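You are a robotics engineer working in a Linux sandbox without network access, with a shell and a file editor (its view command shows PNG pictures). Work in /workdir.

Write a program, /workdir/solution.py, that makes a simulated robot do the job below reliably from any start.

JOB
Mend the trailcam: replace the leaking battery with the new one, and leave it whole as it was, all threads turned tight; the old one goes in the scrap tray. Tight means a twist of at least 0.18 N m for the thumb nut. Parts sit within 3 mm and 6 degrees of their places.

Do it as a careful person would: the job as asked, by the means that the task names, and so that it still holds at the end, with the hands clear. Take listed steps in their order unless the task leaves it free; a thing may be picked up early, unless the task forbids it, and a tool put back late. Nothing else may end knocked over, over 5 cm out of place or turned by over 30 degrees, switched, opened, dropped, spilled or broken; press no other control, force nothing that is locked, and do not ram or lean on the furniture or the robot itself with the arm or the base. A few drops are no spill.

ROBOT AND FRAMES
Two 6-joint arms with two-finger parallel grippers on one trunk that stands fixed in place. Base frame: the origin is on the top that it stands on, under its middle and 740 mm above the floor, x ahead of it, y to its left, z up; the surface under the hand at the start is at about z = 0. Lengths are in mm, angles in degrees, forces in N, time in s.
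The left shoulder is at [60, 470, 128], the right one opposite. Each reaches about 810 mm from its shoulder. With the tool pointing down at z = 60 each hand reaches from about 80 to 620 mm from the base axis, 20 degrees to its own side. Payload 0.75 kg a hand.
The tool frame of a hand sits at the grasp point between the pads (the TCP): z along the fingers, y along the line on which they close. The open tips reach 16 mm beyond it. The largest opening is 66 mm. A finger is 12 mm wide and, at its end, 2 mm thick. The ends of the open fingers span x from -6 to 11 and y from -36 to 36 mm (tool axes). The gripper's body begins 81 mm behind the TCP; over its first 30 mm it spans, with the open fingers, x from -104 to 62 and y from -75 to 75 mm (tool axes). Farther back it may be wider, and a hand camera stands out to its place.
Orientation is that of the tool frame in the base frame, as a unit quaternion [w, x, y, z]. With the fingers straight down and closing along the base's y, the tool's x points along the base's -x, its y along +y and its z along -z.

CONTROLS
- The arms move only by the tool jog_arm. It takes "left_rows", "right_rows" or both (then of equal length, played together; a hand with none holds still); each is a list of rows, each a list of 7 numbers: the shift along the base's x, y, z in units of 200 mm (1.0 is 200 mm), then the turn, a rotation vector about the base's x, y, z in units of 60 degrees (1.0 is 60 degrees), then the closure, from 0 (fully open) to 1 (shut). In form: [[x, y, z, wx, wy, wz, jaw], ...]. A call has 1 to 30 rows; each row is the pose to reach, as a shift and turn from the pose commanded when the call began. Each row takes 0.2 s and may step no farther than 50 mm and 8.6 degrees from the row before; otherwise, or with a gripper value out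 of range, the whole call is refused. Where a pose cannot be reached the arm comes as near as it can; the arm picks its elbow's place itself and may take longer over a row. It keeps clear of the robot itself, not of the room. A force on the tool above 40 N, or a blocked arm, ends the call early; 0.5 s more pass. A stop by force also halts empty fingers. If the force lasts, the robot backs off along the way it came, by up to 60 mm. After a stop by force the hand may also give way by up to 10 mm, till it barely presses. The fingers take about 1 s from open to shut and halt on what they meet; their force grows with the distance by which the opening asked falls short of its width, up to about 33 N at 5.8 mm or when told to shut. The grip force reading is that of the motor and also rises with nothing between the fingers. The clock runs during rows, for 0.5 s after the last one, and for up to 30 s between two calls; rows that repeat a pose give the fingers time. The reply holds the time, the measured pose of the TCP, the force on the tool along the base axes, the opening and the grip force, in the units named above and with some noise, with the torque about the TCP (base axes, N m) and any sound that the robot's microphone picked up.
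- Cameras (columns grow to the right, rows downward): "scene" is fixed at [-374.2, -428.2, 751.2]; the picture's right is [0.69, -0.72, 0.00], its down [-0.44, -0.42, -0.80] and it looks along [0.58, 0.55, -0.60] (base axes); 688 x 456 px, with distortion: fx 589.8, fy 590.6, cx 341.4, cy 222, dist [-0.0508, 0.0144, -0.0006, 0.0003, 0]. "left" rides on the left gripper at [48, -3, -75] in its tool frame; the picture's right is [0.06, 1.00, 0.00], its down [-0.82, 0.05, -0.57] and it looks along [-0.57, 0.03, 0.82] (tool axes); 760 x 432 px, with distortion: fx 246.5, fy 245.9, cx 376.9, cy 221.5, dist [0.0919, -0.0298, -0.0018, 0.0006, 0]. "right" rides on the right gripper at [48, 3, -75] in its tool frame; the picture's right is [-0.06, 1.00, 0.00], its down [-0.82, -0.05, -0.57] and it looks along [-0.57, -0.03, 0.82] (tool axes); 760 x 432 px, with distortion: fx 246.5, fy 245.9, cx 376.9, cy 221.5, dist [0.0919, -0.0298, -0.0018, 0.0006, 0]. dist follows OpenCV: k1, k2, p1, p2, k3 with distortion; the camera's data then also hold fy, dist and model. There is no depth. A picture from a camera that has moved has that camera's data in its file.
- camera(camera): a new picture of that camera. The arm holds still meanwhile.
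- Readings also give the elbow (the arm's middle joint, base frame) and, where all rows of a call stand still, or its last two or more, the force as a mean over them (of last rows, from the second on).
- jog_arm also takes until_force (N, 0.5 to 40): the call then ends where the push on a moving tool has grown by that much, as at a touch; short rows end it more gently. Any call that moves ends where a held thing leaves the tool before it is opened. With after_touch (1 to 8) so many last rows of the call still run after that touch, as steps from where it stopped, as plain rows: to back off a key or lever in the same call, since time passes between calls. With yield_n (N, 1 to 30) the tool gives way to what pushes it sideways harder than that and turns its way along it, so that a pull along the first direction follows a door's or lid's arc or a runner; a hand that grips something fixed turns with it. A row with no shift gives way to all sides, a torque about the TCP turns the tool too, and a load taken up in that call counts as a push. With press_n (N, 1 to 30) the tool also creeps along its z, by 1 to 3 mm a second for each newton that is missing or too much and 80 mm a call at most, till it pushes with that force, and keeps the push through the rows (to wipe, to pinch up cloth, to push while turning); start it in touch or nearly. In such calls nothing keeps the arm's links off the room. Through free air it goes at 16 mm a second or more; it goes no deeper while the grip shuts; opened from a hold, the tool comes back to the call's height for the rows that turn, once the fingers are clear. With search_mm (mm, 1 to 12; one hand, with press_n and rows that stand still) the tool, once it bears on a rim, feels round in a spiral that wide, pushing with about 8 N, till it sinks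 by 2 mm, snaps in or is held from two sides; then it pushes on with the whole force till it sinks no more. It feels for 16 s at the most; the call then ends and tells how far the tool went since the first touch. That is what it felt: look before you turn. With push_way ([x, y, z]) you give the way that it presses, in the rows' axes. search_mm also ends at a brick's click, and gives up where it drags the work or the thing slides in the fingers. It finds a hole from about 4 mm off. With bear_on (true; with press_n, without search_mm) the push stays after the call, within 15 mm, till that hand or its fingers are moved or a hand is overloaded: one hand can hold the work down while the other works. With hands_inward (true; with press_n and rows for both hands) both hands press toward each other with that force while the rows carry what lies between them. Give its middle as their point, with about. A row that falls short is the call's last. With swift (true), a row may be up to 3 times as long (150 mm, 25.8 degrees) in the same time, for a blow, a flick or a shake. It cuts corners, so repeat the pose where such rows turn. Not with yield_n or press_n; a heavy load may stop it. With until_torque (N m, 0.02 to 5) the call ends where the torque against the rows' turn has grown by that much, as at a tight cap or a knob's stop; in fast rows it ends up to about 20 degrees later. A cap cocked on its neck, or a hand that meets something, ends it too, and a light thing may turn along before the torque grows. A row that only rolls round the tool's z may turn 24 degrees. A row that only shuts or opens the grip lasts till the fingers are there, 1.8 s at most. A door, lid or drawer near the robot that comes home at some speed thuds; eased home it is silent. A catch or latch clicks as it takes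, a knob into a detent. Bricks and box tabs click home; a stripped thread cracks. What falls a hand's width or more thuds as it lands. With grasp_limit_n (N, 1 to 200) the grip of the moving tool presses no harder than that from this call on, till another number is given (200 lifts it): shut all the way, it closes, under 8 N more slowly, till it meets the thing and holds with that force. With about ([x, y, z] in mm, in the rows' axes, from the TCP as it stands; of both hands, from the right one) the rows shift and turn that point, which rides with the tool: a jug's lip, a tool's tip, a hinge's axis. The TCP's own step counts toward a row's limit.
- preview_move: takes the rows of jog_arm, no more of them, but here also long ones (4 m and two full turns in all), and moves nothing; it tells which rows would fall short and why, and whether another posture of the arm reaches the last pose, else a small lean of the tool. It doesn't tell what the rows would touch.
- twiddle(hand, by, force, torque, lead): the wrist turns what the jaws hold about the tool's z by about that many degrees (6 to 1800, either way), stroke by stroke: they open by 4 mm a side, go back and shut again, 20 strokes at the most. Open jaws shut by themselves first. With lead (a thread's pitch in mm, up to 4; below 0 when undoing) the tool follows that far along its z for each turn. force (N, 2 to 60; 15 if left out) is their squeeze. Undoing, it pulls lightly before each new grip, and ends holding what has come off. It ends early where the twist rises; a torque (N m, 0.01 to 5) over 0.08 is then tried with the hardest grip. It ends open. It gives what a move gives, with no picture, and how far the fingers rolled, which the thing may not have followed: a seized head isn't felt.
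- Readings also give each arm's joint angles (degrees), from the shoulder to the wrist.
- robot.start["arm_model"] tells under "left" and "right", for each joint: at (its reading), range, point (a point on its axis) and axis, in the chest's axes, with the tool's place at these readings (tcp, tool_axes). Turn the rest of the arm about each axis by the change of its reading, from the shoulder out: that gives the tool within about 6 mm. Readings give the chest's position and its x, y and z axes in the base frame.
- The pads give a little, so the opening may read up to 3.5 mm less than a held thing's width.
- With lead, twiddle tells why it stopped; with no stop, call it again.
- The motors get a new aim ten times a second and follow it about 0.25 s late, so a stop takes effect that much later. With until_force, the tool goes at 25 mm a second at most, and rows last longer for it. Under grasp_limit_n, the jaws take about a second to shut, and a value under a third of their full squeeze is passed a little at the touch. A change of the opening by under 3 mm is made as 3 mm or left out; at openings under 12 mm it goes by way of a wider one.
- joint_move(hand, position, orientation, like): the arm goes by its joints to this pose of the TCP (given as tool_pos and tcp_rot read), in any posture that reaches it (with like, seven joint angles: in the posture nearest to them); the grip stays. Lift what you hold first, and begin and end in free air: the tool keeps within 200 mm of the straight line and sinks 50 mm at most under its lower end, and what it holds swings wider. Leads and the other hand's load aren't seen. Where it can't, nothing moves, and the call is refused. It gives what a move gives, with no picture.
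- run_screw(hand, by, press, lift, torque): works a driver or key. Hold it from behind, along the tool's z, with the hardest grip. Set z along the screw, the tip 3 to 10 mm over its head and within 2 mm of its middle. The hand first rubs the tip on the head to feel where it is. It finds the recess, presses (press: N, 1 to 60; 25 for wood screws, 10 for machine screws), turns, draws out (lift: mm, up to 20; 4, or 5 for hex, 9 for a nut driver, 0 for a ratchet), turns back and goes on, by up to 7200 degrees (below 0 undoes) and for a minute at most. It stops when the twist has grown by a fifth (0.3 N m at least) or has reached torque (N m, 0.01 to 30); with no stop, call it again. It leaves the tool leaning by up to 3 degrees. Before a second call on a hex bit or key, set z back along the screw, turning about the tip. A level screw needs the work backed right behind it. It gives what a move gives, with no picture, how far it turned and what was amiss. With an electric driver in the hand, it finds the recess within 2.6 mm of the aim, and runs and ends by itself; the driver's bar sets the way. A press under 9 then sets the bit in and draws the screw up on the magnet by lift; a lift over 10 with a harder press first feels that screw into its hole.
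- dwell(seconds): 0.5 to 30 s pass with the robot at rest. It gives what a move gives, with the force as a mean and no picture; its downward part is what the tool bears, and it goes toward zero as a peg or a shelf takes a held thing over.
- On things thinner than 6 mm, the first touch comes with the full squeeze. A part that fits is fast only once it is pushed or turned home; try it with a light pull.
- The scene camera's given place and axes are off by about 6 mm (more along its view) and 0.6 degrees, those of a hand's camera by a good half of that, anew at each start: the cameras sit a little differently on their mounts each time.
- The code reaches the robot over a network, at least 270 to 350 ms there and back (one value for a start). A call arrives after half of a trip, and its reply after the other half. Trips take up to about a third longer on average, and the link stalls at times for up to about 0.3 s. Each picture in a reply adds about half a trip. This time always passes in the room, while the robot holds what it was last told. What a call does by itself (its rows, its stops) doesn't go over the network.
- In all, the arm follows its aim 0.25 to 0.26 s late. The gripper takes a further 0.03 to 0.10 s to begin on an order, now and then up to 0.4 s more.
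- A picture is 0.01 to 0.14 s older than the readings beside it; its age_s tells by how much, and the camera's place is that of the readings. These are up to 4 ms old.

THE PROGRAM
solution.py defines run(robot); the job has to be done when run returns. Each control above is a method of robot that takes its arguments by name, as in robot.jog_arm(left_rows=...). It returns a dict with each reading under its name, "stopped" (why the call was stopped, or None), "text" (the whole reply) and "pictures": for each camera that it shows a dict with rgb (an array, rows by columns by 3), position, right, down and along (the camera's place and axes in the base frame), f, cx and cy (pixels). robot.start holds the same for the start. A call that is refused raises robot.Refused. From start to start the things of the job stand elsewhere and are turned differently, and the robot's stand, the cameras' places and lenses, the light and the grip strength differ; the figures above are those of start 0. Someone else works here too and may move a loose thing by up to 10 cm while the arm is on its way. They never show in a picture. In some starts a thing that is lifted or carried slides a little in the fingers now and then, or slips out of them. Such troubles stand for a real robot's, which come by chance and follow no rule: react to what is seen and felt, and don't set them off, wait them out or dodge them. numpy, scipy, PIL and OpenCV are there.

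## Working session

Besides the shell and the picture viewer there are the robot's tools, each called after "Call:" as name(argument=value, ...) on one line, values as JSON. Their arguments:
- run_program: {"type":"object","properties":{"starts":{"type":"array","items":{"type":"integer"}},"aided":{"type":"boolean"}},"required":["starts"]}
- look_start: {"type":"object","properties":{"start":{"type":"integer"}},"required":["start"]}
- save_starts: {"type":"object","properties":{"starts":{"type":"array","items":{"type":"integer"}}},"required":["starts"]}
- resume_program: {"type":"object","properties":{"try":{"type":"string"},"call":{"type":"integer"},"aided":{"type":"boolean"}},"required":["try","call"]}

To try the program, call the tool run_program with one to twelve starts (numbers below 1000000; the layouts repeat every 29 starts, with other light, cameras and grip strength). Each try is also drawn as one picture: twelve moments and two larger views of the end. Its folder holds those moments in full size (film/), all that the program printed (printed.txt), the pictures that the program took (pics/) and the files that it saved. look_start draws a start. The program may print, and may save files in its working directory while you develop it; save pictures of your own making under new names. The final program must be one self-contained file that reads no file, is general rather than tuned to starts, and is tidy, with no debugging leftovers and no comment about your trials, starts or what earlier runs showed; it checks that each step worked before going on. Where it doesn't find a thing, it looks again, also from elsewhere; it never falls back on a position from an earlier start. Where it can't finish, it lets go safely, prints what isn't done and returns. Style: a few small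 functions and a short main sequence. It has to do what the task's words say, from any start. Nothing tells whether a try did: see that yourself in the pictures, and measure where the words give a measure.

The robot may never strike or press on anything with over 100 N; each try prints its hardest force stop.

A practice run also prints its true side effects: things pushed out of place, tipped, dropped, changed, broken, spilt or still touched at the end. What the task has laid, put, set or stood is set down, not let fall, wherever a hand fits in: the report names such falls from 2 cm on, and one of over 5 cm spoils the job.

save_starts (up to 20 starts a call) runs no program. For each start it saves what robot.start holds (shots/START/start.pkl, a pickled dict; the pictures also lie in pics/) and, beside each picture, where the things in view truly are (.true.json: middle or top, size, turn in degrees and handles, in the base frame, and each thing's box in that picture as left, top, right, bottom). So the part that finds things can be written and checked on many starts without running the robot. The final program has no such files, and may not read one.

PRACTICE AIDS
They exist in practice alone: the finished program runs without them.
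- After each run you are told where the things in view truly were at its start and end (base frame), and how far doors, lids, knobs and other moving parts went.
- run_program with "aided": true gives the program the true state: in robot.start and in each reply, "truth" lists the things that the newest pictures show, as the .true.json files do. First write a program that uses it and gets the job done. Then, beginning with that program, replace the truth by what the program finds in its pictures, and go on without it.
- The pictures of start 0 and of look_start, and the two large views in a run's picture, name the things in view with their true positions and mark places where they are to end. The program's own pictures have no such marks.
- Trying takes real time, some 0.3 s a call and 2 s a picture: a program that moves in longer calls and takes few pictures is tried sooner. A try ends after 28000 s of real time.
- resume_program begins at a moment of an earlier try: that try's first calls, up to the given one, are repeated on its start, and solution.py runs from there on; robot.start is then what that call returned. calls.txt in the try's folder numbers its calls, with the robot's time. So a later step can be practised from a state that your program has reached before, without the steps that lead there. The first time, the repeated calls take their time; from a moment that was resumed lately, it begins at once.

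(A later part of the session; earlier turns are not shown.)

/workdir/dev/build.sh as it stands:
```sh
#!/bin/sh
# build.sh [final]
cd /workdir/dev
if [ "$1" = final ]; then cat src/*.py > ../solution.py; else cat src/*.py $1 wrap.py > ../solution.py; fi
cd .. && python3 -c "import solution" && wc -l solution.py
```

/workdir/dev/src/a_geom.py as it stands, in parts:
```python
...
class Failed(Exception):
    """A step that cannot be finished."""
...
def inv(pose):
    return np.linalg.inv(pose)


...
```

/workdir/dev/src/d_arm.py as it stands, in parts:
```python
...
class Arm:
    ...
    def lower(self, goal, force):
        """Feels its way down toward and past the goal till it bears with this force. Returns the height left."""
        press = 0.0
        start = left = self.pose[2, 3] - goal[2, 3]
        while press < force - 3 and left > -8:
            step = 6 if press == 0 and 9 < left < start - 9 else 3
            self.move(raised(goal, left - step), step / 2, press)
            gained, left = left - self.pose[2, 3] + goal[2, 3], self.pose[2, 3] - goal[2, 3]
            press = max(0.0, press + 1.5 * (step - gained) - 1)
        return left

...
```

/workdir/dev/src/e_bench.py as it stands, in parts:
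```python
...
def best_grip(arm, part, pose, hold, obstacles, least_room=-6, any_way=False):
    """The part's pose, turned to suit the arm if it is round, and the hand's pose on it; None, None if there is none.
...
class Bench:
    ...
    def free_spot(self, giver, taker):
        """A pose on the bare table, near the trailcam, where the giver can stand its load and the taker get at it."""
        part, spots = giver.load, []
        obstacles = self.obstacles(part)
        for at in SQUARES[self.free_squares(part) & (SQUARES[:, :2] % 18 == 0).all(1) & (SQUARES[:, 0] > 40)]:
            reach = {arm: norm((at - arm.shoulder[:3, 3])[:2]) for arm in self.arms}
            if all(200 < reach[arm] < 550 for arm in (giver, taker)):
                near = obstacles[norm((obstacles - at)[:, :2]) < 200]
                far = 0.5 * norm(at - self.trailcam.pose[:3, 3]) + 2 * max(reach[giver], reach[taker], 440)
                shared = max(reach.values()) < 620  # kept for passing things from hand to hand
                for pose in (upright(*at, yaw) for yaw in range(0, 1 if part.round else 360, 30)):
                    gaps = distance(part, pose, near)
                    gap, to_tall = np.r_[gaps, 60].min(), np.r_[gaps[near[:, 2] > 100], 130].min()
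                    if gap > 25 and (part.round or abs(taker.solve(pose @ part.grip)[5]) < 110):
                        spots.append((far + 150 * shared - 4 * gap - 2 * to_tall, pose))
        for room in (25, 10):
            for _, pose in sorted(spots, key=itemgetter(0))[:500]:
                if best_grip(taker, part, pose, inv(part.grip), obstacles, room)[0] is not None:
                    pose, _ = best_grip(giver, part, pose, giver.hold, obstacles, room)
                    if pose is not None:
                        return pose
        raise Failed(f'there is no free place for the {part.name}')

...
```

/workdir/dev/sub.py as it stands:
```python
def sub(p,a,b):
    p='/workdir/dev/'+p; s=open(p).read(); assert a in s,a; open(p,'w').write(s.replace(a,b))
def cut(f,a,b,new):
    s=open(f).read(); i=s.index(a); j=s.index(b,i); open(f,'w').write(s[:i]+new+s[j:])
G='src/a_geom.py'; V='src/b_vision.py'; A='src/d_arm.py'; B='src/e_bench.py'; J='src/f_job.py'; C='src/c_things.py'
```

Call:
run_program(starts=[11], aided=true)

```text
start 11: the program ran to its end; ended at 492 s after 233 calls; force stops 0; side effects: none; picture: runs/021_start11/film.png
truly, at the start (base frame, mm): new battery middle [129.0, 106.0, 25.0], turned -96.0 degrees; top cover middle [290.0, 120.0, 145.0], turned -90.0 degrees; thumb nut middle [290.0, 176.0, 174.0], turned -90.0 degrees; thumb nut middle [290.0, 64.0, 174.0], turned -90.0 degrees; cam scrap top [215.0, 258.0, 4.0], turned 3.0 degrees; leaflet middle [625.0, 394.0, 133.0], turned -83.0 degrees; scrap tray middle [215.0, 258.0, 13.0], turned 3.0 degrees
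truly, at the end (base frame, mm): new battery middle [104.0, 165.0, 25.0], turned -70.0 degrees; top cover middle [290.0, 120.0, 145.0], turned -90.0 degrees; thumb nut middle [290.0, 176.0, 174.0], turned -90.0 degrees; thumb nut middle [290.0, 64.0, 174.0], turned -90.0 degrees; cam scrap top [215.0, 258.0, 4.0], turned 3.0 degrees; scrap tray middle [215.0, 258.0, 13.0], turned 3.0 degrees
holding [132.7 100.3  79.7] yaw 99.9 z [-0. -0. -1.]
trial new battery: test drop
holding [366.4 317.5  83.7] yaw 159.8 z [ 0.01 -0.01 -1.  ]
trial new battery: test drop
holding [105.2 143.6  79.6] yaw 99.7 z [-0.01  0.01 -1.  ]
trial new battery: test drop
holding [ 88.9 163.4  78.9] yaw 100.0 z [-0.  0. -1.]
```

```bash
cd /workdir/dev; ./build.sh
```

```text
1324 solution.py
```

Call:
run_program(starts=[10,15,17,18,21,25,26,28], aided=true)

```text
start 10: the program ran to its end; ended at 1348 s after 630 calls; force stops 0; side effects: none; picture: runs/022_start10/film.png
truly, at the start (base frame, mm): new battery middle [128.0, 62.0, 25.0], turned -74.0 degrees; top cover middle [290.0, 120.0, 145.0], turned -90.0 degrees; thumb nut middle [290.0, 176.0, 174.0], turned -90.0 degrees; thumb nut middle [290.0, 64.0, 174.0], turned -90.0 degrees; cam scrap top [257.0, 343.0, 4.0], turned -101.0 degrees; scrap tray middle [257.0, 343.0, 13.0], turned -101.0 degrees; leaflet middle [522.0, 446.0, 133.0], turned -102.0 degrees
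truly, at the end (base frame, mm): top cover middle [289.0, 121.0, 145.0], turned -90.0 degrees; thumb nut middle [290.0, 176.0, 174.0], turned 107.0 degrees; thumb nut middle [290.0, 64.0, 174.0], turned 125.0 degrees; leaking battery middle [259.0, 344.0, 29.0], turned -41.0 degrees; cam scrap top [258.0, 343.0, 4.0], turned -101.0 degrees; scrap tray middle [258.0, 343.0, 13.0], turned -101.0 degrees; leaflet middle [522.0, 446.0, 133.0], turned -102.0 degrees
The trailcam is mended.

start 15: the program ran to its end; ended at 1400 s after 668 calls; force stops 0; side effects: none; picture: runs/022_start15/film.png
truly, at the start (base frame, mm): new battery middle [155.0, -68.0, 25.0], turned -59.0 degrees; top cover middle [290.0, 120.0, 145.0], turned -90.0 degrees; thumb nut middle [290.0, 176.0, 174.0], turned -90.0 degrees; thumb nut middle [290.0, 64.0, 174.0], turned -90.0 degrees; cam scrap top [226.0, 261.0, 4.0], turned 53.0 degrees; scrap tray middle [226.0, 261.0, 13.0], turned 53.0 degrees; leaflet middle [574.0, 420.0, 133.0], turned -108.0 degrees
truly, at the end (base frame, mm): top cover middle [290.0, 120.0, 145.0], turned -90.0 degrees; thumb nut middle [290.0, 176.0, 174.0], turned 125.0 degrees; thumb nut middle [290.0, 64.0, 174.0], turned 113.0 degrees; scrap tray middle [226.0, 260.0, 13.0], turned 53.0 degrees; leaflet middle [574.0, 420.0, 133.0], turned -108.0 degrees
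fit cover: it has been moved
fit cover: stopped in row 11 (left hand): the held thing left the tool; the commanded pose is now the measured one
The trailcam is mended.

start 17: the program ran to its end; ended at 1536 s after 743 calls; force stops 0; side effects: none; picture: runs/022_start17/film.png
truly, at the start (base frame, mm): new battery middle [182.0, -132.0, 25.0], turned -30.0 degrees; top cover middle [240.0, 120.0, 145.0], turned -90.0 degrees; thumb nut middle [240.0, 176.0, 174.0], turned -90.0 degrees; thumb nut middle [240.0, 64.0, 174.0], turned -90.0 degrees; cam scrap top [358.0, 335.0, 4.0], turned -119.0 degrees; scrap tray middle [358.0, 335.0, 13.0], turned -119.0 degrees; mug middle [598.0, -393.0, 48.0], turned -60.0 degrees
truly, at the end (base frame, mm): top cover middle [239.0, 121.0, 145.0], turned -90.0 degrees; thumb nut middle [240.0, 176.0, 174.0], turned 117.0 degrees; thumb nut middle [240.0, 64.0, 174.0], turned 113.0 degrees; leaking battery middle [358.0, 335.0, 29.0], turned -29.0 degrees; cam scrap top [359.0, 335.0, 4.0], turned -119.0 degrees; scrap tray middle [359.0, 335.0, 13.0], turned -119.0 degrees; leaflet middle [581.0, 500.0, 133.0], turned -82.0 degrees; mug middle [598.0, -393.0, 48.0], turned -60.0 degrees
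fit new battery: it has been moved
The trailcam is mended.

start 18: the program ran to its end; ended at 1568 s after 729 calls; force stops 0; side effects: none; picture: runs/022_start18/film.png
truly, at the start (base frame, mm): new battery middle [179.0, -124.0, 25.0], turned 62.0 degrees; top cover middle [290.0, 70.0, 145.0], turned -90.0 degrees; thumb nut middle [290.0, 126.0, 174.0], turned -90.0 degrees; thumb nut middle [290.0, 14.0, 174.0], turned -90.0 degrees; cam scrap top [244.0, 254.0, 4.0], turned -54.0 degrees; scrap tray middle [244.0, 254.0, 13.0], turned -54.0 degrees; leaflet middle [511.0, 373.0, 133.0], turned -111.0 degrees; mug middle [648.0, -443.0, 48.0], turned -60.0 degrees
truly, at the end (base frame, mm): top cover middle [289.0, 71.0, 145.0], turned -90.0 degrees; thumb nut middle [290.0, 126.0, 174.0], turned 117.0 degrees; thumb nut middle [290.0, 14.0, 174.0], turned 113.0 degrees; leaking battery middle [245.0, 250.0, 29.0], turned -55.0 degrees; cam scrap top [244.0, 254.0, 4.0], turned -54.0 degrees; leaflet middle [511.0, 373.0, 133.0], turned -111.0 degrees; scrap tray middle [244.0, 254.0, 13.0], turned -54.0 degrees
fit cover: it has been moved
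The trailcam is mended.

start 21: the program ran to its end; ended at 1748 s after 830 calls; force stops 0; side effects: none; picture: runs/022_start21/film.png
truly, at the start (base frame, mm): new battery middle [191.0, 223.0, 25.0], turned -26.0 degrees; top cover middle [140.0, 70.0, 145.0], turned -90.0 degrees; thumb nut middle [140.0, 126.0, 174.0], turned -90.0 degrees; thumb nut middle [140.0, 14.0, 174.0], turned -90.0 degrees; cam scrap top [58.0, 230.0, 4.0], turned -90.0 degrees; leaflet middle [369.0, 355.0, 133.0], turned -102.0 degrees; mug middle [498.0, -443.0, 48.0], turned -60.0 degrees; scrap tray middle [58.0, 230.0, 13.0], turned -90.0 degrees
truly, at the end (base frame, mm): top cover middle [140.0, 70.0, 145.0], turned -90.0 degrees; thumb nut middle [140.0, 126.0, 174.0], turned 131.0 degrees; thumb nut middle [140.0, 14.0, 174.0], turned 127.0 degrees; leaking battery middle [58.0, 229.0, 29.0], turned -110.0 degrees; cam scrap top [58.0, 228.0, 4.0], turned -90.0 degrees; leaflet middle [369.0, 355.0, 133.0], turned -102.0 degrees; mug middle [498.0, -443.0, 48.0], turned -60.0 degrees; scrap tray middle [58.0, 228.0, 13.0], turned -90.0 degrees
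fit thumb nut: it does not sit in its place
The trailcam is mended.

start 25: the program ran to its end; ended at 734 s after 330 calls; force stops 0; side effects: none; picture: runs/022_start25/film.png
truly, at the start (base frame, mm): new battery middle [138.0, -175.0, 25.0], turned -45.0 degrees; top cover middle [140.0, 70.0, 145.0], turned -90.0 degrees; thumb nut middle [140.0, 126.0, 174.0], turned -90.0 degrees; thumb nut middle [140.0, 14.0, 174.0], turned -90.0 degrees; cam scrap top [59.0, 270.0, 4.0], turned 68.0 degrees; leaflet middle [386.0, 477.0, 133.0], turned -101.0 degrees; mug middle [498.0, -443.0, 48.0], turned -60.0 degrees; scrap tray middle [59.0, 270.0, 13.0], turned 68.0 degrees
truly, at the end (base frame, mm): battery middle [140.0, 100.0, 122.0], turned -90.0 degrees; battery middle [140.0, 40.0, 122.0], turned -90.0 degrees; new battery middle [225.0, -131.0, 25.0], turned -55.0 degrees; contact bar middle [279.0, -9.0, 6.0], turned -91.0 degrees; top cover middle [405.0, 61.0, 20.0], turned -121.0 degrees; thumb nut middle [318.0, 116.0, 9.0], turned 21.0 degrees; thumb nut middle [177.0, 244.0, 9.0], turned -109.0 degrees; leaking battery middle [58.0, 268.0, 29.0], turned -91.0 degrees; cam scrap top [59.0, 269.0, 4.0], turned 68.0 degrees; leaflet middle [386.0, 477.0, 133.0], turned -101.0 degrees; mug middle [498.0, -443.0, 48.0], turned -60.0 degrees; scrap tray middle [59.0, 269.0, 13.0], turned 68.0 degrees
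Stopped, as there is no free place for the new battery. Not done: fit new battery, fit contact bar, fit cover, fit thumb nut, fit thumb nut

start 26: the program ran to its end; ended at 1398 s after 651 calls; force stops 0; side effects: none; picture: runs/022_start26/film.png
truly, at the start (base frame, mm): new battery middle [215.0, 257.0, 25.0], turned -131.0 degrees; top cover middle [190.0, 120.0, 145.0], turned -90.0 degrees; thumb nut middle [190.0, 176.0, 174.0], turned -90.0 degrees; thumb nut middle [190.0, 64.0, 174.0], turned -90.0 degrees; cam scrap top [101.0, 268.0, 4.0], turned -129.0 degrees; leaflet middle [417.0, 328.0, 133.0], turned -107.0 degrees; mug middle [548.0, -393.0, 48.0], turned -60.0 degrees; scrap tray middle [101.0, 268.0, 13.0], turned -129.0 degrees
truly, at the end (base frame, mm): contact bar middle [190.0, 119.0, 153.0], turned -90.0 degrees; top cover middle [189.0, 120.0, 145.0], turned -90.0 degrees; thumb nut middle [190.0, 176.0, 174.0], turned 131.0 degrees; thumb nut middle [190.0, 64.0, 174.0], turned 117.0 degrees; leaking battery middle [101.0, 266.0, 29.0], turned -109.0 degrees; cam scrap top [101.0, 267.0, 4.0], turned -129.0 degrees; leaflet middle [417.0, 328.0, 133.0], turned -107.0 degrees; scrap tray middle [101.0, 267.0, 13.0], turned -129.0 degrees; mug middle [548.0, -393.0, 48.0], turned -60.0 degrees
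The trailcam is mended.

start 28: the program ran to its end; ended at 1460 s after 699 calls; force stops 0; side effects: none; picture: runs/022_start28/film.png
truly, at the start (base frame, mm): new battery middle [165.0, -163.0, 25.0], turned -155.0 degrees; top cover middle [190.0, 120.0, 145.0], turned -90.0 degrees; thumb nut middle [190.0, 176.0, 174.0], turned -90.0 degrees; thumb nut middle [190.0, 64.0, 174.0], turned -90.0 degrees; cam scrap top [138.0, 281.0, 4.0], turned -62.0 degrees; leaflet middle [488.0, 403.0, 133.0], turned -81.0 degrees; scrap tray middle [138.0, 281.0, 13.0], turned -62.0 degrees; mug middle [548.0, -393.0, 48.0], turned -60.0 degrees
truly, at the end (base frame, mm): top cover middle [190.0, 121.0, 145.0], turned -90.0 degrees; thumb nut middle [190.0, 176.0, 174.0], turned 130.0 degrees; thumb nut middle [190.0, 64.0, 174.0], turned 130.0 degrees; leaking battery middle [137.0, 280.0, 29.0], turned -121.0 degrees; cam scrap top [138.0, 280.0, 4.0], turned -62.0 degrees; leaflet middle [488.0, 403.0, 133.0], turned -81.0 degrees; scrap tray middle [138.0, 280.0, 13.0], turned -62.0 degrees; mug middle [548.0, -393.0, 48.0], turned -60.0 degrees
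The trailcam is mended.
```

```bash
cd /workdir/dev; f=../runs/022_start25/out.txt; n=$(grep -n "PRINT Stopped" $f | head -1 | cut -d: -f1); sed -n "$((n-75)),$((n+30))p" $f | cut -c1-220
```

```text
      # register 0.9567322724084254 [25.14  1.37  3.36  0.02  0.12  0.91  0.1   0.05  0.02  0.3   2.87 -1.61  0.33  0.18 -0.06  0.11  0.25 -0.02]
      # fit share 0.00 n 0
      # fit share 0.00 n 0
      # register 0 [25.14  1.37  3.36  0.02  0.12  0.91  0.1   0.05  0.02  0.3   2.87 -1.61  0.33  0.18 -0.06  0.11  0.25 -0.02]
284 pick_up/use/survey/travel/move t=636.4 r p=[93.2, 71.0, 221.3] j7=147.9 F=[0.4, 6.8, 3.5] Tz=-0.06 gap=66.0/0.1 
      # move to [109.6  63.8 220. ] err [-2.  -0.8  3.3] dq [ 0.23 -0.91  1.01 -0.05 -0.7   0.17] press None
285 take/pick_up/use/survey/look PICTURE right
      # fit share 0.95 n 403
      # register 0.9469919476429169 [19.6  -0.01  6.76 -0.55  0.55  0.43  0.04  0.2  -0.44  0.06  2.64 -2.36  0.35  0.37 -0.02  0.14  0.23 -0.04]
286 pick_up/use/survey/travel/move t=640.6 r p=[69.8, 60.3, 213.6] j7=90.6 F=[1.0, 10.7, 1.4] Tz=0.01 gap=66.0/0.1 
      # move to [ 85.2  52.2 220. ] err [ 0.3  0.9 -4.5] dq [-0.09  0.53 -0.05  0.16 -0.03 -0.03] press None
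287 take/pick_up/use/survey/look PICTURE right
      # fit share 0.84 n 363
      # fit share 0.85 n 363
      # register 0.8455570409256509 [18.88 -0.16  6.76 -0.46  0.54  0.39  0.03  0.39 -0.55  0.01  2.65 -2.42  0.28  0.49 -0.06  0.16  0.24 -0.04]
288 pick_up/use/survey/travel/move t=645.2 r p=[97.6, 31.4, 215.2] j7=32.5 F=[-0.3, -5.5, -7.0] Tz=0.01 gap=66.0/0.1 
      # move to [112.7  24.8 220. ] err [ 0.3 -0.  -2.6] dq [-0.07  0.35 -0.07  0.09  0.19  0.08] press None
289 take/pick_up/use/survey/look PICTURE right
      # fit share 0.94 n 432
      # register 0.9440806242121222 [18.62 -0.15  6.99 -0.7   0.61  0.29  0.05  0.19 -0.59  0.05  2.67 -2.51  0.39  0.14 -0.02  0.11  0.22 -0.04]
290 pick_up/use/survey/travel/move t=649.5 r p=[146.8, 23.7, 218.5] j7=-23.7 F=[1.5, 10.1, 1.9] Tz=-0.07 gap=66.0/0.1 
      # move to [162.8  16.9 220. ] err [-0.8  1.  -0.6] dq [ 0.08  0.06  0.02  0.08 -0.24  0.04] press None
291 take/pick_up/use/survey/look PICTURE right
      # fit share 0.97 n 451
      # register 0.9669963998879599 [18.87  0.08  6.41 -0.69  0.59  0.3   0.06  0.17 -0.69  0.07  2.78 -2.46  0.39  0.19  0.02  0.12  0.22 -0.04]
292 pick_up/use/survey/travel/move t=653.9 r p=[184.9, 45.4, 219.1] j7=-82.3 F=[5.7, 20.8, 9.0] Tz=-0.05 gap=66.0/0.1 
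      # move to [198.8  39.5 220. ] err [ 0.6 -0.  -0.3] dq [-0.02 -0.03  0.12 -0.12 -0.12 -0.27] press None
293 take/pick_up/use/survey/look PICTURE right
      # fit share 0.92 n 367
      # register 0.917444066406333 [20.35  0.82  6.38 -0.71  0.47  0.4   0.05 -0.1  -0.22  0.17  2.57 -2.34  0.34  0.08 -0.01  0.12  0.25 -0.04]
294 pick_up/use/survey/travel/move t=658.2 r p=[160.7, 39.9, 220.9] j7=-139.4 F=[3.6, 17.6, 8.0] Tz=0.0 gap=66.0/0.0 
      # move to [173.7  34.9 220. ] err [ 1.8 -0.7  2.4] dq [-0.2  -0.28  0.02 -0.04 -0.02 -0.17] press None
295 take/pick_up/use/survey/look PICTURE right
      # fit share 0.84 n 365
      # fit share 0.84 n 365
      # register 0.8372045639614516 [21.51  1.3   5.65 -0.67  0.35  0.53  0.   -0.17 -0.16  0.24  2.62 -2.23  0.36  0.12 -0.08  0.1   0.27 -0.03]
      # survey right [146.3  74.6   0. ] yaw 90.9 z [0. 0. 1.] [21.51  1.3   5.65 -0.67  0.35  0.53  0.   -0.17 -0.16  0.24  2.62 -2.23  0.36  0.12 -0.08  0.1   0.27 -0.03]
296 fit/take/pick_up/open t=660.0 r p=[160.6, 39.8, 220.8] j7=-139.4 F=[3.5, 15.4, 6.1] Tz=-0.01 gap=66.0/0.0 
297 take/pick_up/hover/travel/move t=663.7 r p=[146.1, -74.9, 216.1] j7=-60.8 F=[2.9, 15.4, 4.4] Tz=0.01 gap=66.0/0.1 
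298 take/pick_up/hover/travel/move t=667.1 r p=[134.8, -162.4, 212.0] j7=-0.8 F=[0.6, 1.0, -1.7] Tz=0.02 gap=66.0/0.1 
      # move to [ 150.2 -168.4  213.7] err [1.  0.5 1.4] dq [-0.22 -0.01 -0.26  0.1   0.08 -0.37] press None
299 take/pick_up/hover/travel/move t=669.2 r p=[133.3, -163.6, 134.9] j7=-0.4 F=[-0.8, -0.7, -4.3] Tz=-0.05 gap=66.0/0.1 
      # move to [ 150.2 -168.4  140. ] err [-0.8 -1.2 -1.9] dq [ 0.15  0.11  0.27 -0.1  -0.02  0.1 ] press None
300 fit/take/pick_up/hover/look PICTURE right
      # sightings new battery 0.83 [ 148. -171.] 0; 0.52 [288.  68.] 0; 0.30 [168. 292.] 0
      # spot new battery True [ 147.7 -170.7    0. ] yaw 0.0 z [0. 0. 1.]
      # fit share 0.81 n 136 x [-0.51 -0.6   0.06 -0.02  0.01  0.  ]
      # hover right new battery [ 147.2 -171.3    0.1] yaw -100.0 z [0. 0. 1.] grip [ 147.7 -168.4   40.1] yaw -100.0 z [ 0.  0. -1.]
301 fit/take/pick_up/move t=672.2 r p=[131.1, -161.5, 72.3] j7=0.2 F=[0.4, 5.0, -2.9] Tz=0.06 gap=66.0/0.0 
      # move to [ 147.7 -168.4   75.8] err [-0.6  0.5 -0.4] dq [ 0.1   0.22 -0.19  0.06  0.18  0.19] press None
302 fit/take/pick_up/look PICTURE right
      # likeness new battery 0.85
303 fit/take/pick_up/grasp/open t=674.3 r p=[131.2, -161.5, 72.4] j7=0.2 F=[1.6, 4.5, -2.4] Tz=-0.01 gap=46.0/0.0 
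304 take/pick_up/grasp/settle/move t=676.0 r p=[131.2, -161.7, 74.8] j7=-0.1 F=[-1.2, -5.2, -0.6] Tz=-0.03 gap=46.0/0.0 
      # move to [ 147.7 -168.4   75.8] err [-0.5  0.3  2. ] dq [ 0.12 -0.55  0.21 -0.02 -0.27  0.  ] press None
305 take/pick_up/grasp/settle/move t=677.7 r p=[131.2, -161.9, 72.9] j7=0.1 F=[0.8, 4.4, -0.5] Tz=0.03 gap=46.0/0.1 
      # move to [ 147.7 -168.4   75.8] err [-0.5  0.1  0.2] dq [ 0.11  0.04 -0.1  -0.03  0.19  0.25] press None
      # settle bias [-0.04  0.06 -0.2   0.06  0.11  0.07] slack [0.13 0.65 0.49 0.1  0.34 0.14]
306 fit/take/pick_up/grasp/move t=680.4 r p=[133.1, -161.8, 36.4] j7=0.1 F=[1.1, 1.5, -2.8] Tz=-0.07 gap=46.0/0.0 
      # move to [ 147.7 -168.3   40.1] err [ 1.3 -0.1 -0.6] dq [-0.25  0.25 -0.18  0.03  0.18 -0.12] press None
307 take/pick_up/grasp/settle/move t=682.2 r p=[132.8, -161.8, 37.7] j7=0.0 F=[0.4, 2.5, -3.1] Tz=-0.04 gap=46.0/0.1 
      # move to [ 147.7 -168.4   40.1] err [ 0.9 -0.   0.6] dq [-0.16 -0.08 -0.05 -0.02  0.1  -0.01] press None
308 take/pick_up/grasp/settle/move t=683.9 r p=[132.3, -161.8, 37.8] j7=-0.6 F=[-0.1, 1.1, -3.7] Tz=0.1 gap=46.0/0.1 
      # move to [ 147.7 -168.4   40.7] err [ 0.4 -0.   0.1] dq [-0.08 -0.06  0.06  0.02 -0.09 -0.11] press None
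      # settle bias [ 0.01  0.   -0.13  0.05  0.03  0.1 ] slack [0.16 0.58 0.53 0.1  0.4  0.12]
309 take/pick_up/grasp/close_on/shut t=685.4 r p=[132.6, -162.3, 37.9] j7=-0.4 F=[0.6, 5.6, 0.4] Tz=0.04 gap=24.5/32.7 
      T ('new battery', '[138.0, -176.0, 25.0]', -45.0, 0)
310 fit/take/pick_up/lift/move t=688.9 r p=[132.7, -163.3, 77.6] j7=-0.4 F=[-0.1, 2.1, 0.1] Tz=0.06 gap=24.5/32.8 
      T ('new battery', '[139.0, -177.0, 65.0]', -45.0, 0)
      # move to [ 148.4 -168.9   80.9] err [ 0.2 -0.7 -0.2] dq [-0.03 -0.05  0.11 -0.08  0.01 -0.01] press 0
311 fit/take/pick_up/check_hold/look PICTURE right
      # fit share 0.96 n 73 x [ 1.12  0.73  0.59  0.19 -0.26  0.  ]
      # fit share 0.96 n 73 x [ 1.11  0.73  0.58  0.19 -0.27  0.  ]
      # fit share 0.96 n 73 x [ 1.12  0.73  0.59  0.19 -0.26  0.  ]
      # check_hold new battery [ 0.82  0.19 -0.3 ] [ 0.34 -0.13 -0.02]
PRINT Stopped, as there is no free place for the new battery. Not done: fit new battery, fit contact bar, fit cover, fit thumb nut, fit thumb nut
312 stand_clear/recover/move t=694.6 r p=[132.9, -163.4, 137.5] j7=-0.4 F=[0.3, 3.7, 0.8] Tz=0.0 gap=24.5/32.8 
      T ('new battery', '[139.0, -178.0, 125.0]', -45.0, 0)
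      # move to [ 148.6 -169.6  140.7] err [ 0.4  0.3 -0. ] dq [-0.02  0.12 -0.12 -0.07  0.08 -0.04] press 0
313 stand_clear/recover/reset_aim t=695.8 r p=[132.9, -163.5, 137.5] j7=-0.5 F=[-0.2, -2.2, -2.2] Tz=0.04 gap=24.5/32.7 
314 stand_clear/recover/set_down/travel/move t=698.6 r p=[132.6, -164.3, 230.2] j7=-0.6 F=[-0.1, 1.4, -0.9] Tz=-0.04 gap=24.5/33.2 
      T ('new battery', '[139.0, -178.0, 218.0]', -45.0, 1)
      # move to [ 149.1 -169.4  235. ] err [ 0.1 -0.2 -1.5] dq [-0.06  0.24  0.04  0.05  0.13 -0.04] press None
315 stand_clear/recover/set_down/travel/move t=701.2 r p=[220.2, -118.6, 232.0] j7=-1.8 F=[2.7, 6.8, 3.3] Tz=-0.05 gap=24.5/33.4 
      T ('new battery', '[223.0, -132.0, 219.0]', -55.0, 0)
      # move to [ 235.3 -122.5  235. ] err [-0.6  0.1 -0.7] dq [ 0.13 -0.1   0.25 -0.06 -0.24  0.22] press None
316 stand_clear/recover/set_down/travel/move t=704.2 r p=[222.2, -118.3, 76.7] j7=-2.2 F=[-0.3, -0.5, -3.1] Tz=-0.01 gap=24.5/33.0 
      T ('new battery', '[226.0, -132.0, 64.0]', -55.0, 0)
      # move to [ 235.3 -122.5   80.3] err [ 0.8 -0.6 -1.4] dq [-0.18  0.14  0.1   0.06 -0.13 -0.17] press None
317 stand_clear/recover/set_down/check_hold/look PICTURE right
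      T ('new battery', '[225.0, -132.0, 64.0]', -55.0, 0)
      # fit share 0.98 n 73 x [ 0.27  0.1   0.33 -0.09  0.22 -0.  ]
      # fit share 0.98 n 73 x [ 0.27  0.1   0.33 -0.09  0.23 -0.  ]
      # fit share 0.98 n 73 x [ 0.27  0.1   0.33 -0.09  0.23 -0.  ]
      # check_hold new battery [0.91 0.21 0.04] [ 0.25  0.09 -0.01]
318 stand_clear/recover/set_down/move t=707.2 r p=[221.8, -117.3, 50.0] j7=-2.0 F=[0.1, 0.7, -3.1] Tz=-0.03 gap=24.5/32.9 
      T ('new battery', '[225.0, -130.0, 37.0]', -55.0, 0)
      # move to [ 235.3 -122.2   52. ] err [ 0.3 -0.1  0.3] dq [-0.16 -0.03 -0.01  0.24  0.03 -0.07] press None
319 stand_clear/recover/set_down/lower/move t=709.3 r p=[221.1, -117.8, 47.4] j7=-2.0 F=[-1.5, -3.1, -2.3] Tz=-0.03 gap=24.5/33.5 
      T ('new battery', '[224.0, -131.0, 35.0]', -55.0, 0)
      # move to [ 235.3 -122.2   49.2] err [-0.3 -0.7  0.4] dq [ 0.   -0.1   0.06  0.    0.15 -0.03] press 0.0
320 stand_clear/recover/set_down/lower/move t=711.5 r p=[220.9, -117.6, 44.5] j7=-2.1 F=[-1.6, -2.2, -2.4] Tz=-0.03 gap=24.5/33.0 
      T ('new battery', '[224.0, -131.0, 32.0]', -55.0, 0)
      # move to [ 235.3 -122.2   46.6] err [-0.5 -0.5  0.1] dq [ 0.02 -0.14  0.2   0.05 -0.11 -0.1 ] press 0.0
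321 stand_clear/recover/set_down/lower/move t=713.6 r p=[221.6, -116.3, 43.0] j7=-2.1 F=[-1.4, -3.0, -1.7] Tz=-0.03 gap=24.5/33.0 
      T ('new battery', '[225.0, -129.0, 30.0]', -55.0, 0)
```

```bash
cd /workdir/dev; f=../runs/022_start21/out.txt; n=$(grep -n "PRINT fit thumb" $f | head -1 | cut -d: -f1); sed -n "$((n-45)),$((n+5))p" $f | cut -c1-220; grep -n "# feel\|# tighten\|# lower" $f
```

```text
543 fit/screw_on/grasp/settle/move t=1124.3 l p=[137.8, 8.5, 181.4] j7=60.2 F=[2.0, -12.3, 3.1] Tz=0.03 gap=46.2/0.0 
      # move to [130.8  11.7 186. ] err [ 0.1 -0.2  0.4] dq [ 0.11  0.05 -0.17 -0.24  0.11 -0.  ] press None
      # settle bias [-0.03 -0.02 -0.22 -0.    0.12  0.09] slack [0.2  0.67 0.42 0.18 0.47 0.11]
544 fit/screw_on/grasp/close_on/shut t=1125.8 l p=[137.9, 8.7, 181.5] j7=60.2 F=[1.7, -12.4, 1.9] Tz=0.01 gap=25.7/33.1 
545 fit/screw_on/tighten/roll t=1128.0 l p=[137.9, 8.7, 181.5] j7=60.0 F=[1.8, -12.0, 2.9] Tz=0.19 gap=25.7/33.2 
546 fit/screw_on/tighten/roll t=1130.2 l p=[137.9, 8.7, 181.5] j7=59.1 F=[-0.2, -1.4, -0.9] Tz=0.28 gap=25.7/32.9 
      T ('thumb nut', '[140.0, 14.0, 174.0]', -78.0, 0)
547 fit/screw_on/tighten/roll t=1132.5 l p=[137.9, 8.8, 181.5] j7=57.6 F=[-0.4, -2.0, -1.3] Tz=0.27 gap=25.7/32.9 
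548 fit/screw_on/tighten/roll t=1134.7 l p=[137.9, 8.7, 181.6] j7=55.6 F=[-1.5, 6.3, -0.8] Tz=0.24 gap=25.7/33.0 
      T ('thumb nut', '[140.0, 14.0, 174.0]', -79.0, 0)
549 fit/screw_on/tighten/roll t=1136.9 l p=[137.8, 8.7, 181.6] j7=53.9 F=[-0.7, -1.5, 0.7] Tz=0.23 gap=25.7/33.0 
550 fit/screw_on/tighten/roll t=1139.2 l p=[137.8, 8.8, 181.7] j7=52.7 F=[-1.1, -1.3, -0.2] Tz=0.19 gap=25.4/33.0 
551 fit/screw_on/tighten/roll t=1141.4 l p=[137.6, 9.0, 181.6] j7=50.5 F=[-0.5, -2.1, 0.5] Tz=0.17 gap=25.4/33.4 
      T ('thumb nut', '[140.0, 14.0, 174.0]', -80.0, 0)
552 fit/screw_on/tighten/roll t=1143.7 l p=[137.5, 9.0, 181.7] j7=49.6 F=[1.5, -12.2, 5.3] Tz=0.22 gap=25.1/33.3 
553 fit/screw_on/tighten/roll t=1145.9 l p=[137.7, 9.1, 181.9] j7=48.0 F=[-0.8, 3.5, -0.1] Tz=0.23 gap=25.1/33.2 
554 fit/screw_on/tighten/roll t=1148.1 l p=[137.8, 9.0, 181.9] j7=47.0 F=[-1.1, 8.4, -3.5] Tz=0.22 gap=25.1/32.5 
555 fit/screw_on/tighten/roll t=1150.4 l p=[137.7, 9.0, 181.9] j7=45.7 F=[-1.6, 10.8, -4.8] Tz=0.29 gap=25.1/32.5 
      T ('thumb nut', '[140.0, 14.0, 174.0]', -81.0, 0)
556 fit/screw_on/tighten/roll t=1152.6 l p=[137.8, 9.0, 181.9] j7=44.2 F=[0.6, -1.6, -0.7] Tz=0.36 gap=25.1/32.8 
      T ('thumb nut', '[140.0, 14.0, 174.0]', -82.0, 0)
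      # tighten twist 0.32 friction 0.04
557 fit/screw_on/let_go/open t=1153.8 l p=[137.8, 8.9, 182.0] j7=42.4 F=[1.1, -1.2, -0.2] Tz=0.02 gap=40.3/0.0 
558 fit/screw_on/let_go/move t=1156.2 l p=[137.1, 9.6, 207.9] j7=42.3 F=[0.8, -6.0, 1.0] Tz=-0.04 gap=40.3/0.0 
      # move to [130.9  11.9 211.4] err [-0.5  0.9  1.5] dq [-0.03 -0.07 -0.18 -0.04  0.41  0.  ] press None
559 fit/feel/travel/move t=1159.3 l p=[138.2, 8.1, 207.7] j7=-9.3 F=[1.3, -7.7, 1.9] Tz=0.01 gap=40.3/0.1 
      # move to [130.8  11.7 212.4] err [ 0.7 -0.4  0.3] dq [ 0.03 -0.07  0.05  0.1  -0.23 -0.08] press None
560 fit/feel/shut t=1160.9 l p=[138.1, 8.3, 207.7] j7=-9.3 F=[1.9, -9.8, 2.1] Tz=0.02 gap=0.0/25.8 
561 fit/feel/settle/move t=1162.6 l p=[137.7, 9.7, 197.2] j7=-9.4 F=[-0.6, -0.6, -5.4] Tz=0.01 gap=0.0/24.9 
      # move to [130.8  11.7 206.4] err [ 0.1  1.1 -4.2] dq [-0.01 -0.03  0.86  0.11 -0.49  0.15] press None
562 fit/feel/settle/move t=1164.2 l p=[136.7, 9.2, 199.9] j7=-9.4 F=[-1.5, 3.8, -4.1] Tz=-0.03 gap=0.0/25.0 
      # move to [130.8  11.7 206.4] err [-0.9  0.6 -1.5] dq [-0.02 -0.09  0.42 -0.17 -0.2   0.14] press None
563 fit/feel/settle/move t=1165.8 l p=[137.3, 8.8, 203.5] j7=-9.2 F=[0.9, -3.2, 1.0] Tz=-0.03 gap=0.0/25.2 
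      # move to [130.8  11.7 206.4] err [-0.2  0.2  2.1] dq [-0.01 -0.08 -0.28 -0.03  0.31 -0.15] press None
564 fit/feel/settle/move t=1167.5 l p=[137.9, 7.8, 202.9] j7=-9.5 F=[0.9, -11.1, 3.5] Tz=0.03 gap=0.0/24.7 
      # move to [130.8  11.7 206.4] err [ 0.4 -0.8  1.5] dq [-0.01  0.01 -0.3   0.1   0.04  0.17] press None
565 fit/feel/settle/move t=1169.1 l p=[137.7, 8.6, 201.6] j7=-9.5 F=[-0.7, 6.5, -5.1] Tz=-0.02 gap=0.0/25.1 
      # move to [130.8  11.7 206.4] err [0.1 0.  0.2] dq [ 0.01 -0.12  0.15  0.03 -0.18  0.18] press None
      # settle bias [-0.03  0.02 -0.36 -0.01  0.1   0.  ] slack [0.2  0.7  0.33 0.16 0.28 0.14]
566 fit/feel/lower/move t=1171.2 l p=[137.7, 7.6, 202.7] j7=-9.5 F=[0.1, -5.0, 3.7] Tz=0.02 gap=0.0/25.5 
      # move to [130.8  11.7 203.6] err [ 0.2 -1.   4.1] dq [-0.04  0.08 -0.9   0.09  0.57  0.15] press 0.0
      # lower left 7.3
567 fit/feel/move t=1173.0 l p=[137.2, 9.0, 221.3] j7=-9.2 F=[-2.4, 9.7, -5.1] Tz=-0.04 gap=0.0/25.5 
      # move to [130.8  11.7 222.7] err [-0.2  0.6  3.6] dq [-0.02 -0.3  -0.23  0.01  0.22 -0.06] press 0
      # feel thumb nut rise 7.274031168994441
PRINT fit thumb nut: it does not sit in its place
568 recover/open t=1174.2 l p=[137.2, 8.9, 221.4] j7=-9.2 F=[-0.5, 0.2, 0.4] Tz=0.04 gap=5.9/0.2 
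569 recover/move t=1178.9 l p=[136.0, 7.5, 280.2] j7=-9.3 F=[3.0, -18.0, 9.0] Tz=-0.02 gap=5.9/0.1 
      # move to [130.6  12.2 286.4] err [-0.5 -0.9 -1.2] dq [-0.09  0.22 -0.12  0.03 -0.   -0.01] press 0
570 recover/reset_aim t=1179.9 l p=[136.1, 7.5, 279.8] j7=-9.3 F=[0.2, 1.5, -3.1] Tz=0.02 gap=5.9/0.2 
571 take/take_off/unscrew/travel/move t=1183.4 l p=[137.0, 8.5, 238.2] j7=-91.9 F=[2.1, -18.2, 5.7] Tz=0.03 gap=5.9/0.1 
313:      # lower left -1.0
491:      # lower left 3.6
554:      # lower left 0.1
618:      # lower left 3.2
697:      # lower left 0.2
802:      # lower left 6.5
823:      # lower left -0.5
826:      # feel new battery rise 0
928:      # lower left 1.0
950:      # lower left -0.5
953:      # feel contact bar rise 0
1069:      # lower left 3.9
1103:      # lower left 4.1
1125:      # lower left 0.2
1150:      # lower left -0.7
1153:      # feel cover rise 0
1244:      # lower left 4.4
1368:      # tighten twist 0.32 friction 0.04
1388:      # lower left 7.3
1391:      # feel thumb nut rise 7.274031168994441
1547:      # lower left 5.6
1658:      # tighten twist 0.29 friction 0.03
1678:      # lower left 0.1
1681:      # feel thumb nut rise 0
1776:      # lower left 4.9
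1874:      # tighten twist 0.31 friction 0.01
1894:      # lower left 0.3
1897:      # feel thumb nut rise 0
```

```bash
cd /workdir/dev; python3 - <<'E'
from sub import *
sub(A,"press = max(0.0, press + 1.5 * (step - gained) - 1)","press = max(0.0, press + 1.5 * (step - max(gained, 0)) - 1)")
sub(B,"if all(200 < reach[arm] < 550 for arm in (giver, taker)):","if 200 < reach[giver] < 550 and 200 < reach[taker] < 640:")
cut(B,"        for room in (25, 10):","        raise Failed(f'there is no free place",'''        for room, any_way in ((25, False), (10, False), (10, True), (0, True)):
            for _, pose in sorted(spots, key=itemgetter(0))[:500]:
                if best_grip(taker, part, pose, inv(part.grip), obstacles, room, any_way)[0] is not None:
                    pose, _ = best_grip(giver, part, pose, giver.hold, obstacles, room)
                    if pose is not None:
                        return pose
''')
sub(B,"far + 150 * shared","far + 250 * shared")
E
time python3 plan.py 0 2>&1 | cut -c1-200; sed -i 's/far + 250 \* shared/far - 250 * shared/' src/e_bench.py; time python3 plan.py 0 2>&1 | grep -i "right\|relay\|error\|fail" | cut -c1-200;  sed -i 's/far - 250 \* shared/far + 250 * shared/' src/e_bench.py
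```

```text
29 [ 324 -126] [ 252 -216] [  54 -234] [ 378 -198] tray relay [306.   0.] cell right lean 15 room 19 [ 198. -288.    0.] [] 3.4s
30 [108 162] [144 270] [270 558] [ 54 216] tray 70 cell left lean 0 room 36  [] 2.8s
31 [ 72 180] [108 270] [270 468] [234 612] tray 29 cell left lean 0 room 21  [] 2.3s
32 [162 288] [378  72] [270 -18] [180 234] tray 44 cell left lean 0 room 18  [] 2.4s
33 [234 306] [324 324] [288 468] [378 144] tray 52 cell left lean 0 room 21  [] 2.6s
34 [ 90 162] [432 252] [360 360] [324 468] tray 30 cell left lean 0 room 8  [] 3.7s
35 [ 72 180] [126 252] [288 414] [396 108] tray 35 cell left lean 30 room 35 [180. 306.   0.] [] 2.7s
36 [360 162] [324 288] [288 432] [270 576] tray 35 cell left lean 0 room 21  [] 2.8s
37 [252 270] [306 108] [270 414] [396  54] tray 22 cell right lean 0 room 47 [288. -36.   0.] [] 2.2s
38 [ 54 180] [324 126] [270 468] [ 54 252] tray 79 cell right lean 0 room 34 [342.   0.   0.] [] 2.1s
39 [108 162] [126 252] [288 540] [ 54 216] tray 49 cell left lean 0 room 26  [] 2.8s
40 [414 288] [ 90 180] [324 396] [324 504] tray 20 cell left lean 0 room 39  [] 3.5s
41 [396 234] [306 324] [288 468] [378 360] tray 25 cell left lean 15 room 25 [198. 324.   0.] [] 2.8s
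42 [162 288] [108 252] [234 576] [396  54] tray 31 cell left lean 15 room 22 [216. 234.   0.] [] 2.1s
43 [ 54 270] [234 360] [252 540] [396  54] tray 21 cell left lean 0 room 23  [] 2.1s
44 [108 162] [306 360] [288 504] [ 54 234] tray 24 cell left lean 0 room 38  [] 3.2s
45 [108 162] [126 252] [342 432] [432 234] tray 22 cell left lean 0 room 20  [] 3.3s
46 [ 72 162] [ 72 252] [306 504] [396 144] tray 64 cell right lean 0 room 77 [144. -36.   0.] [] 3.1s
47 [126 180] [ 72 252] [270 468] [ 54 180] tray 23 cell right lean 0 room 41 [144.   0.   0.] [] 2.7s
48 [ 72 270] [198 324] [396  54] [234 576] tray 14 cell left lean 0 room 22  [] 2.0s
49 [360 324] [ 90 270] [288 450] [414 162] tray 23 cell left lean 0 room 39  [] 3.4s
50 [162 288] [216 612] [270  18] [360  18] tray 34 cell left lean 0 room 16  [] 2.0s
51 [270 288] [ 54 180] [360 162] [270 432] tray 60 cell left lean 0 room 26  [] 2.8s
52 [ 72 180] [126 252] [378 162] [324 432] tray 67 cell left lean 15 room 12 [ 54. 252.   0.] [] 2.7s
53 [ 72 180] [126 252] [288 540] [234 270] tray 88 cell left lean 0 room 21  [] 2.5s
54 [324 126] [198 252] [396  54] [486 162] tray 32 cell right lean 0 room 62 [270. -36.   0.] [] 2.7s
55 [216 342] [234 576] [ 54 144] [198 -54] tray 32 cell left lean 15 room 19 [270. 486.   0.] [] 2.5s
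56 [180 306] [396  54] [216 612] [432  90] tray 23 cell left lean 0 room 26  [] 2.4s
57 [252 324] [342 126] [270 468] [324 252] tray 21 cell right lean 0 room 96 [342.   0.   0.] [] 2.6s
{'scrap tray': array([ 0, 29]), 'new battery': array([ 0, 29]), 'contact bar': array([ 0, 29]), 'cover': array([ 0, 29]), 'thumb nut': array([ 0, 58])}
29 [306 -90] [306   0] [ 252 -234] [378 -54] tray relay [270. -36.] cell right lean 15 room 19 [  72. -234.    0.] [] 3.5s
37 [306  90] [324   0] [252 324] [396  36] tray 22 cell right lean 0 room 47 [252. -72.   0.] [] 2.2s
38 [ 54 144] [324  90] [396  36] [ 54 234] tray 79 cell right lean 0 room 34 [ 90. -90.   0.] [] 2.3s
46 [ 72 144] [378  54] [144 288] [180 -54] tray 64 cell right lean 0 room 77 [324. -36.   0.] [] 3.3s
47 [126 126] [144  36] [270 468] [ 72 216] tray 23 cell right lean 0 room 41 [144. -54.   0.] [] 2.7s
54 [306  90] [324   0] [396  36] [342 162] tray 32 cell right lean 0 room 62 [252. -54.   0.] [] 2.6s
57 [ 54 126] [324  90] [180 -54] [360  18] tray 21 cell right lean 0 room 58 [288. -54.   0.] [] 2.5s
real	1m58.441s
user	1m54.907s
sys	0m3.211s

real	2m0.994s
user	1m57.910s
sys	0m3.061s
```

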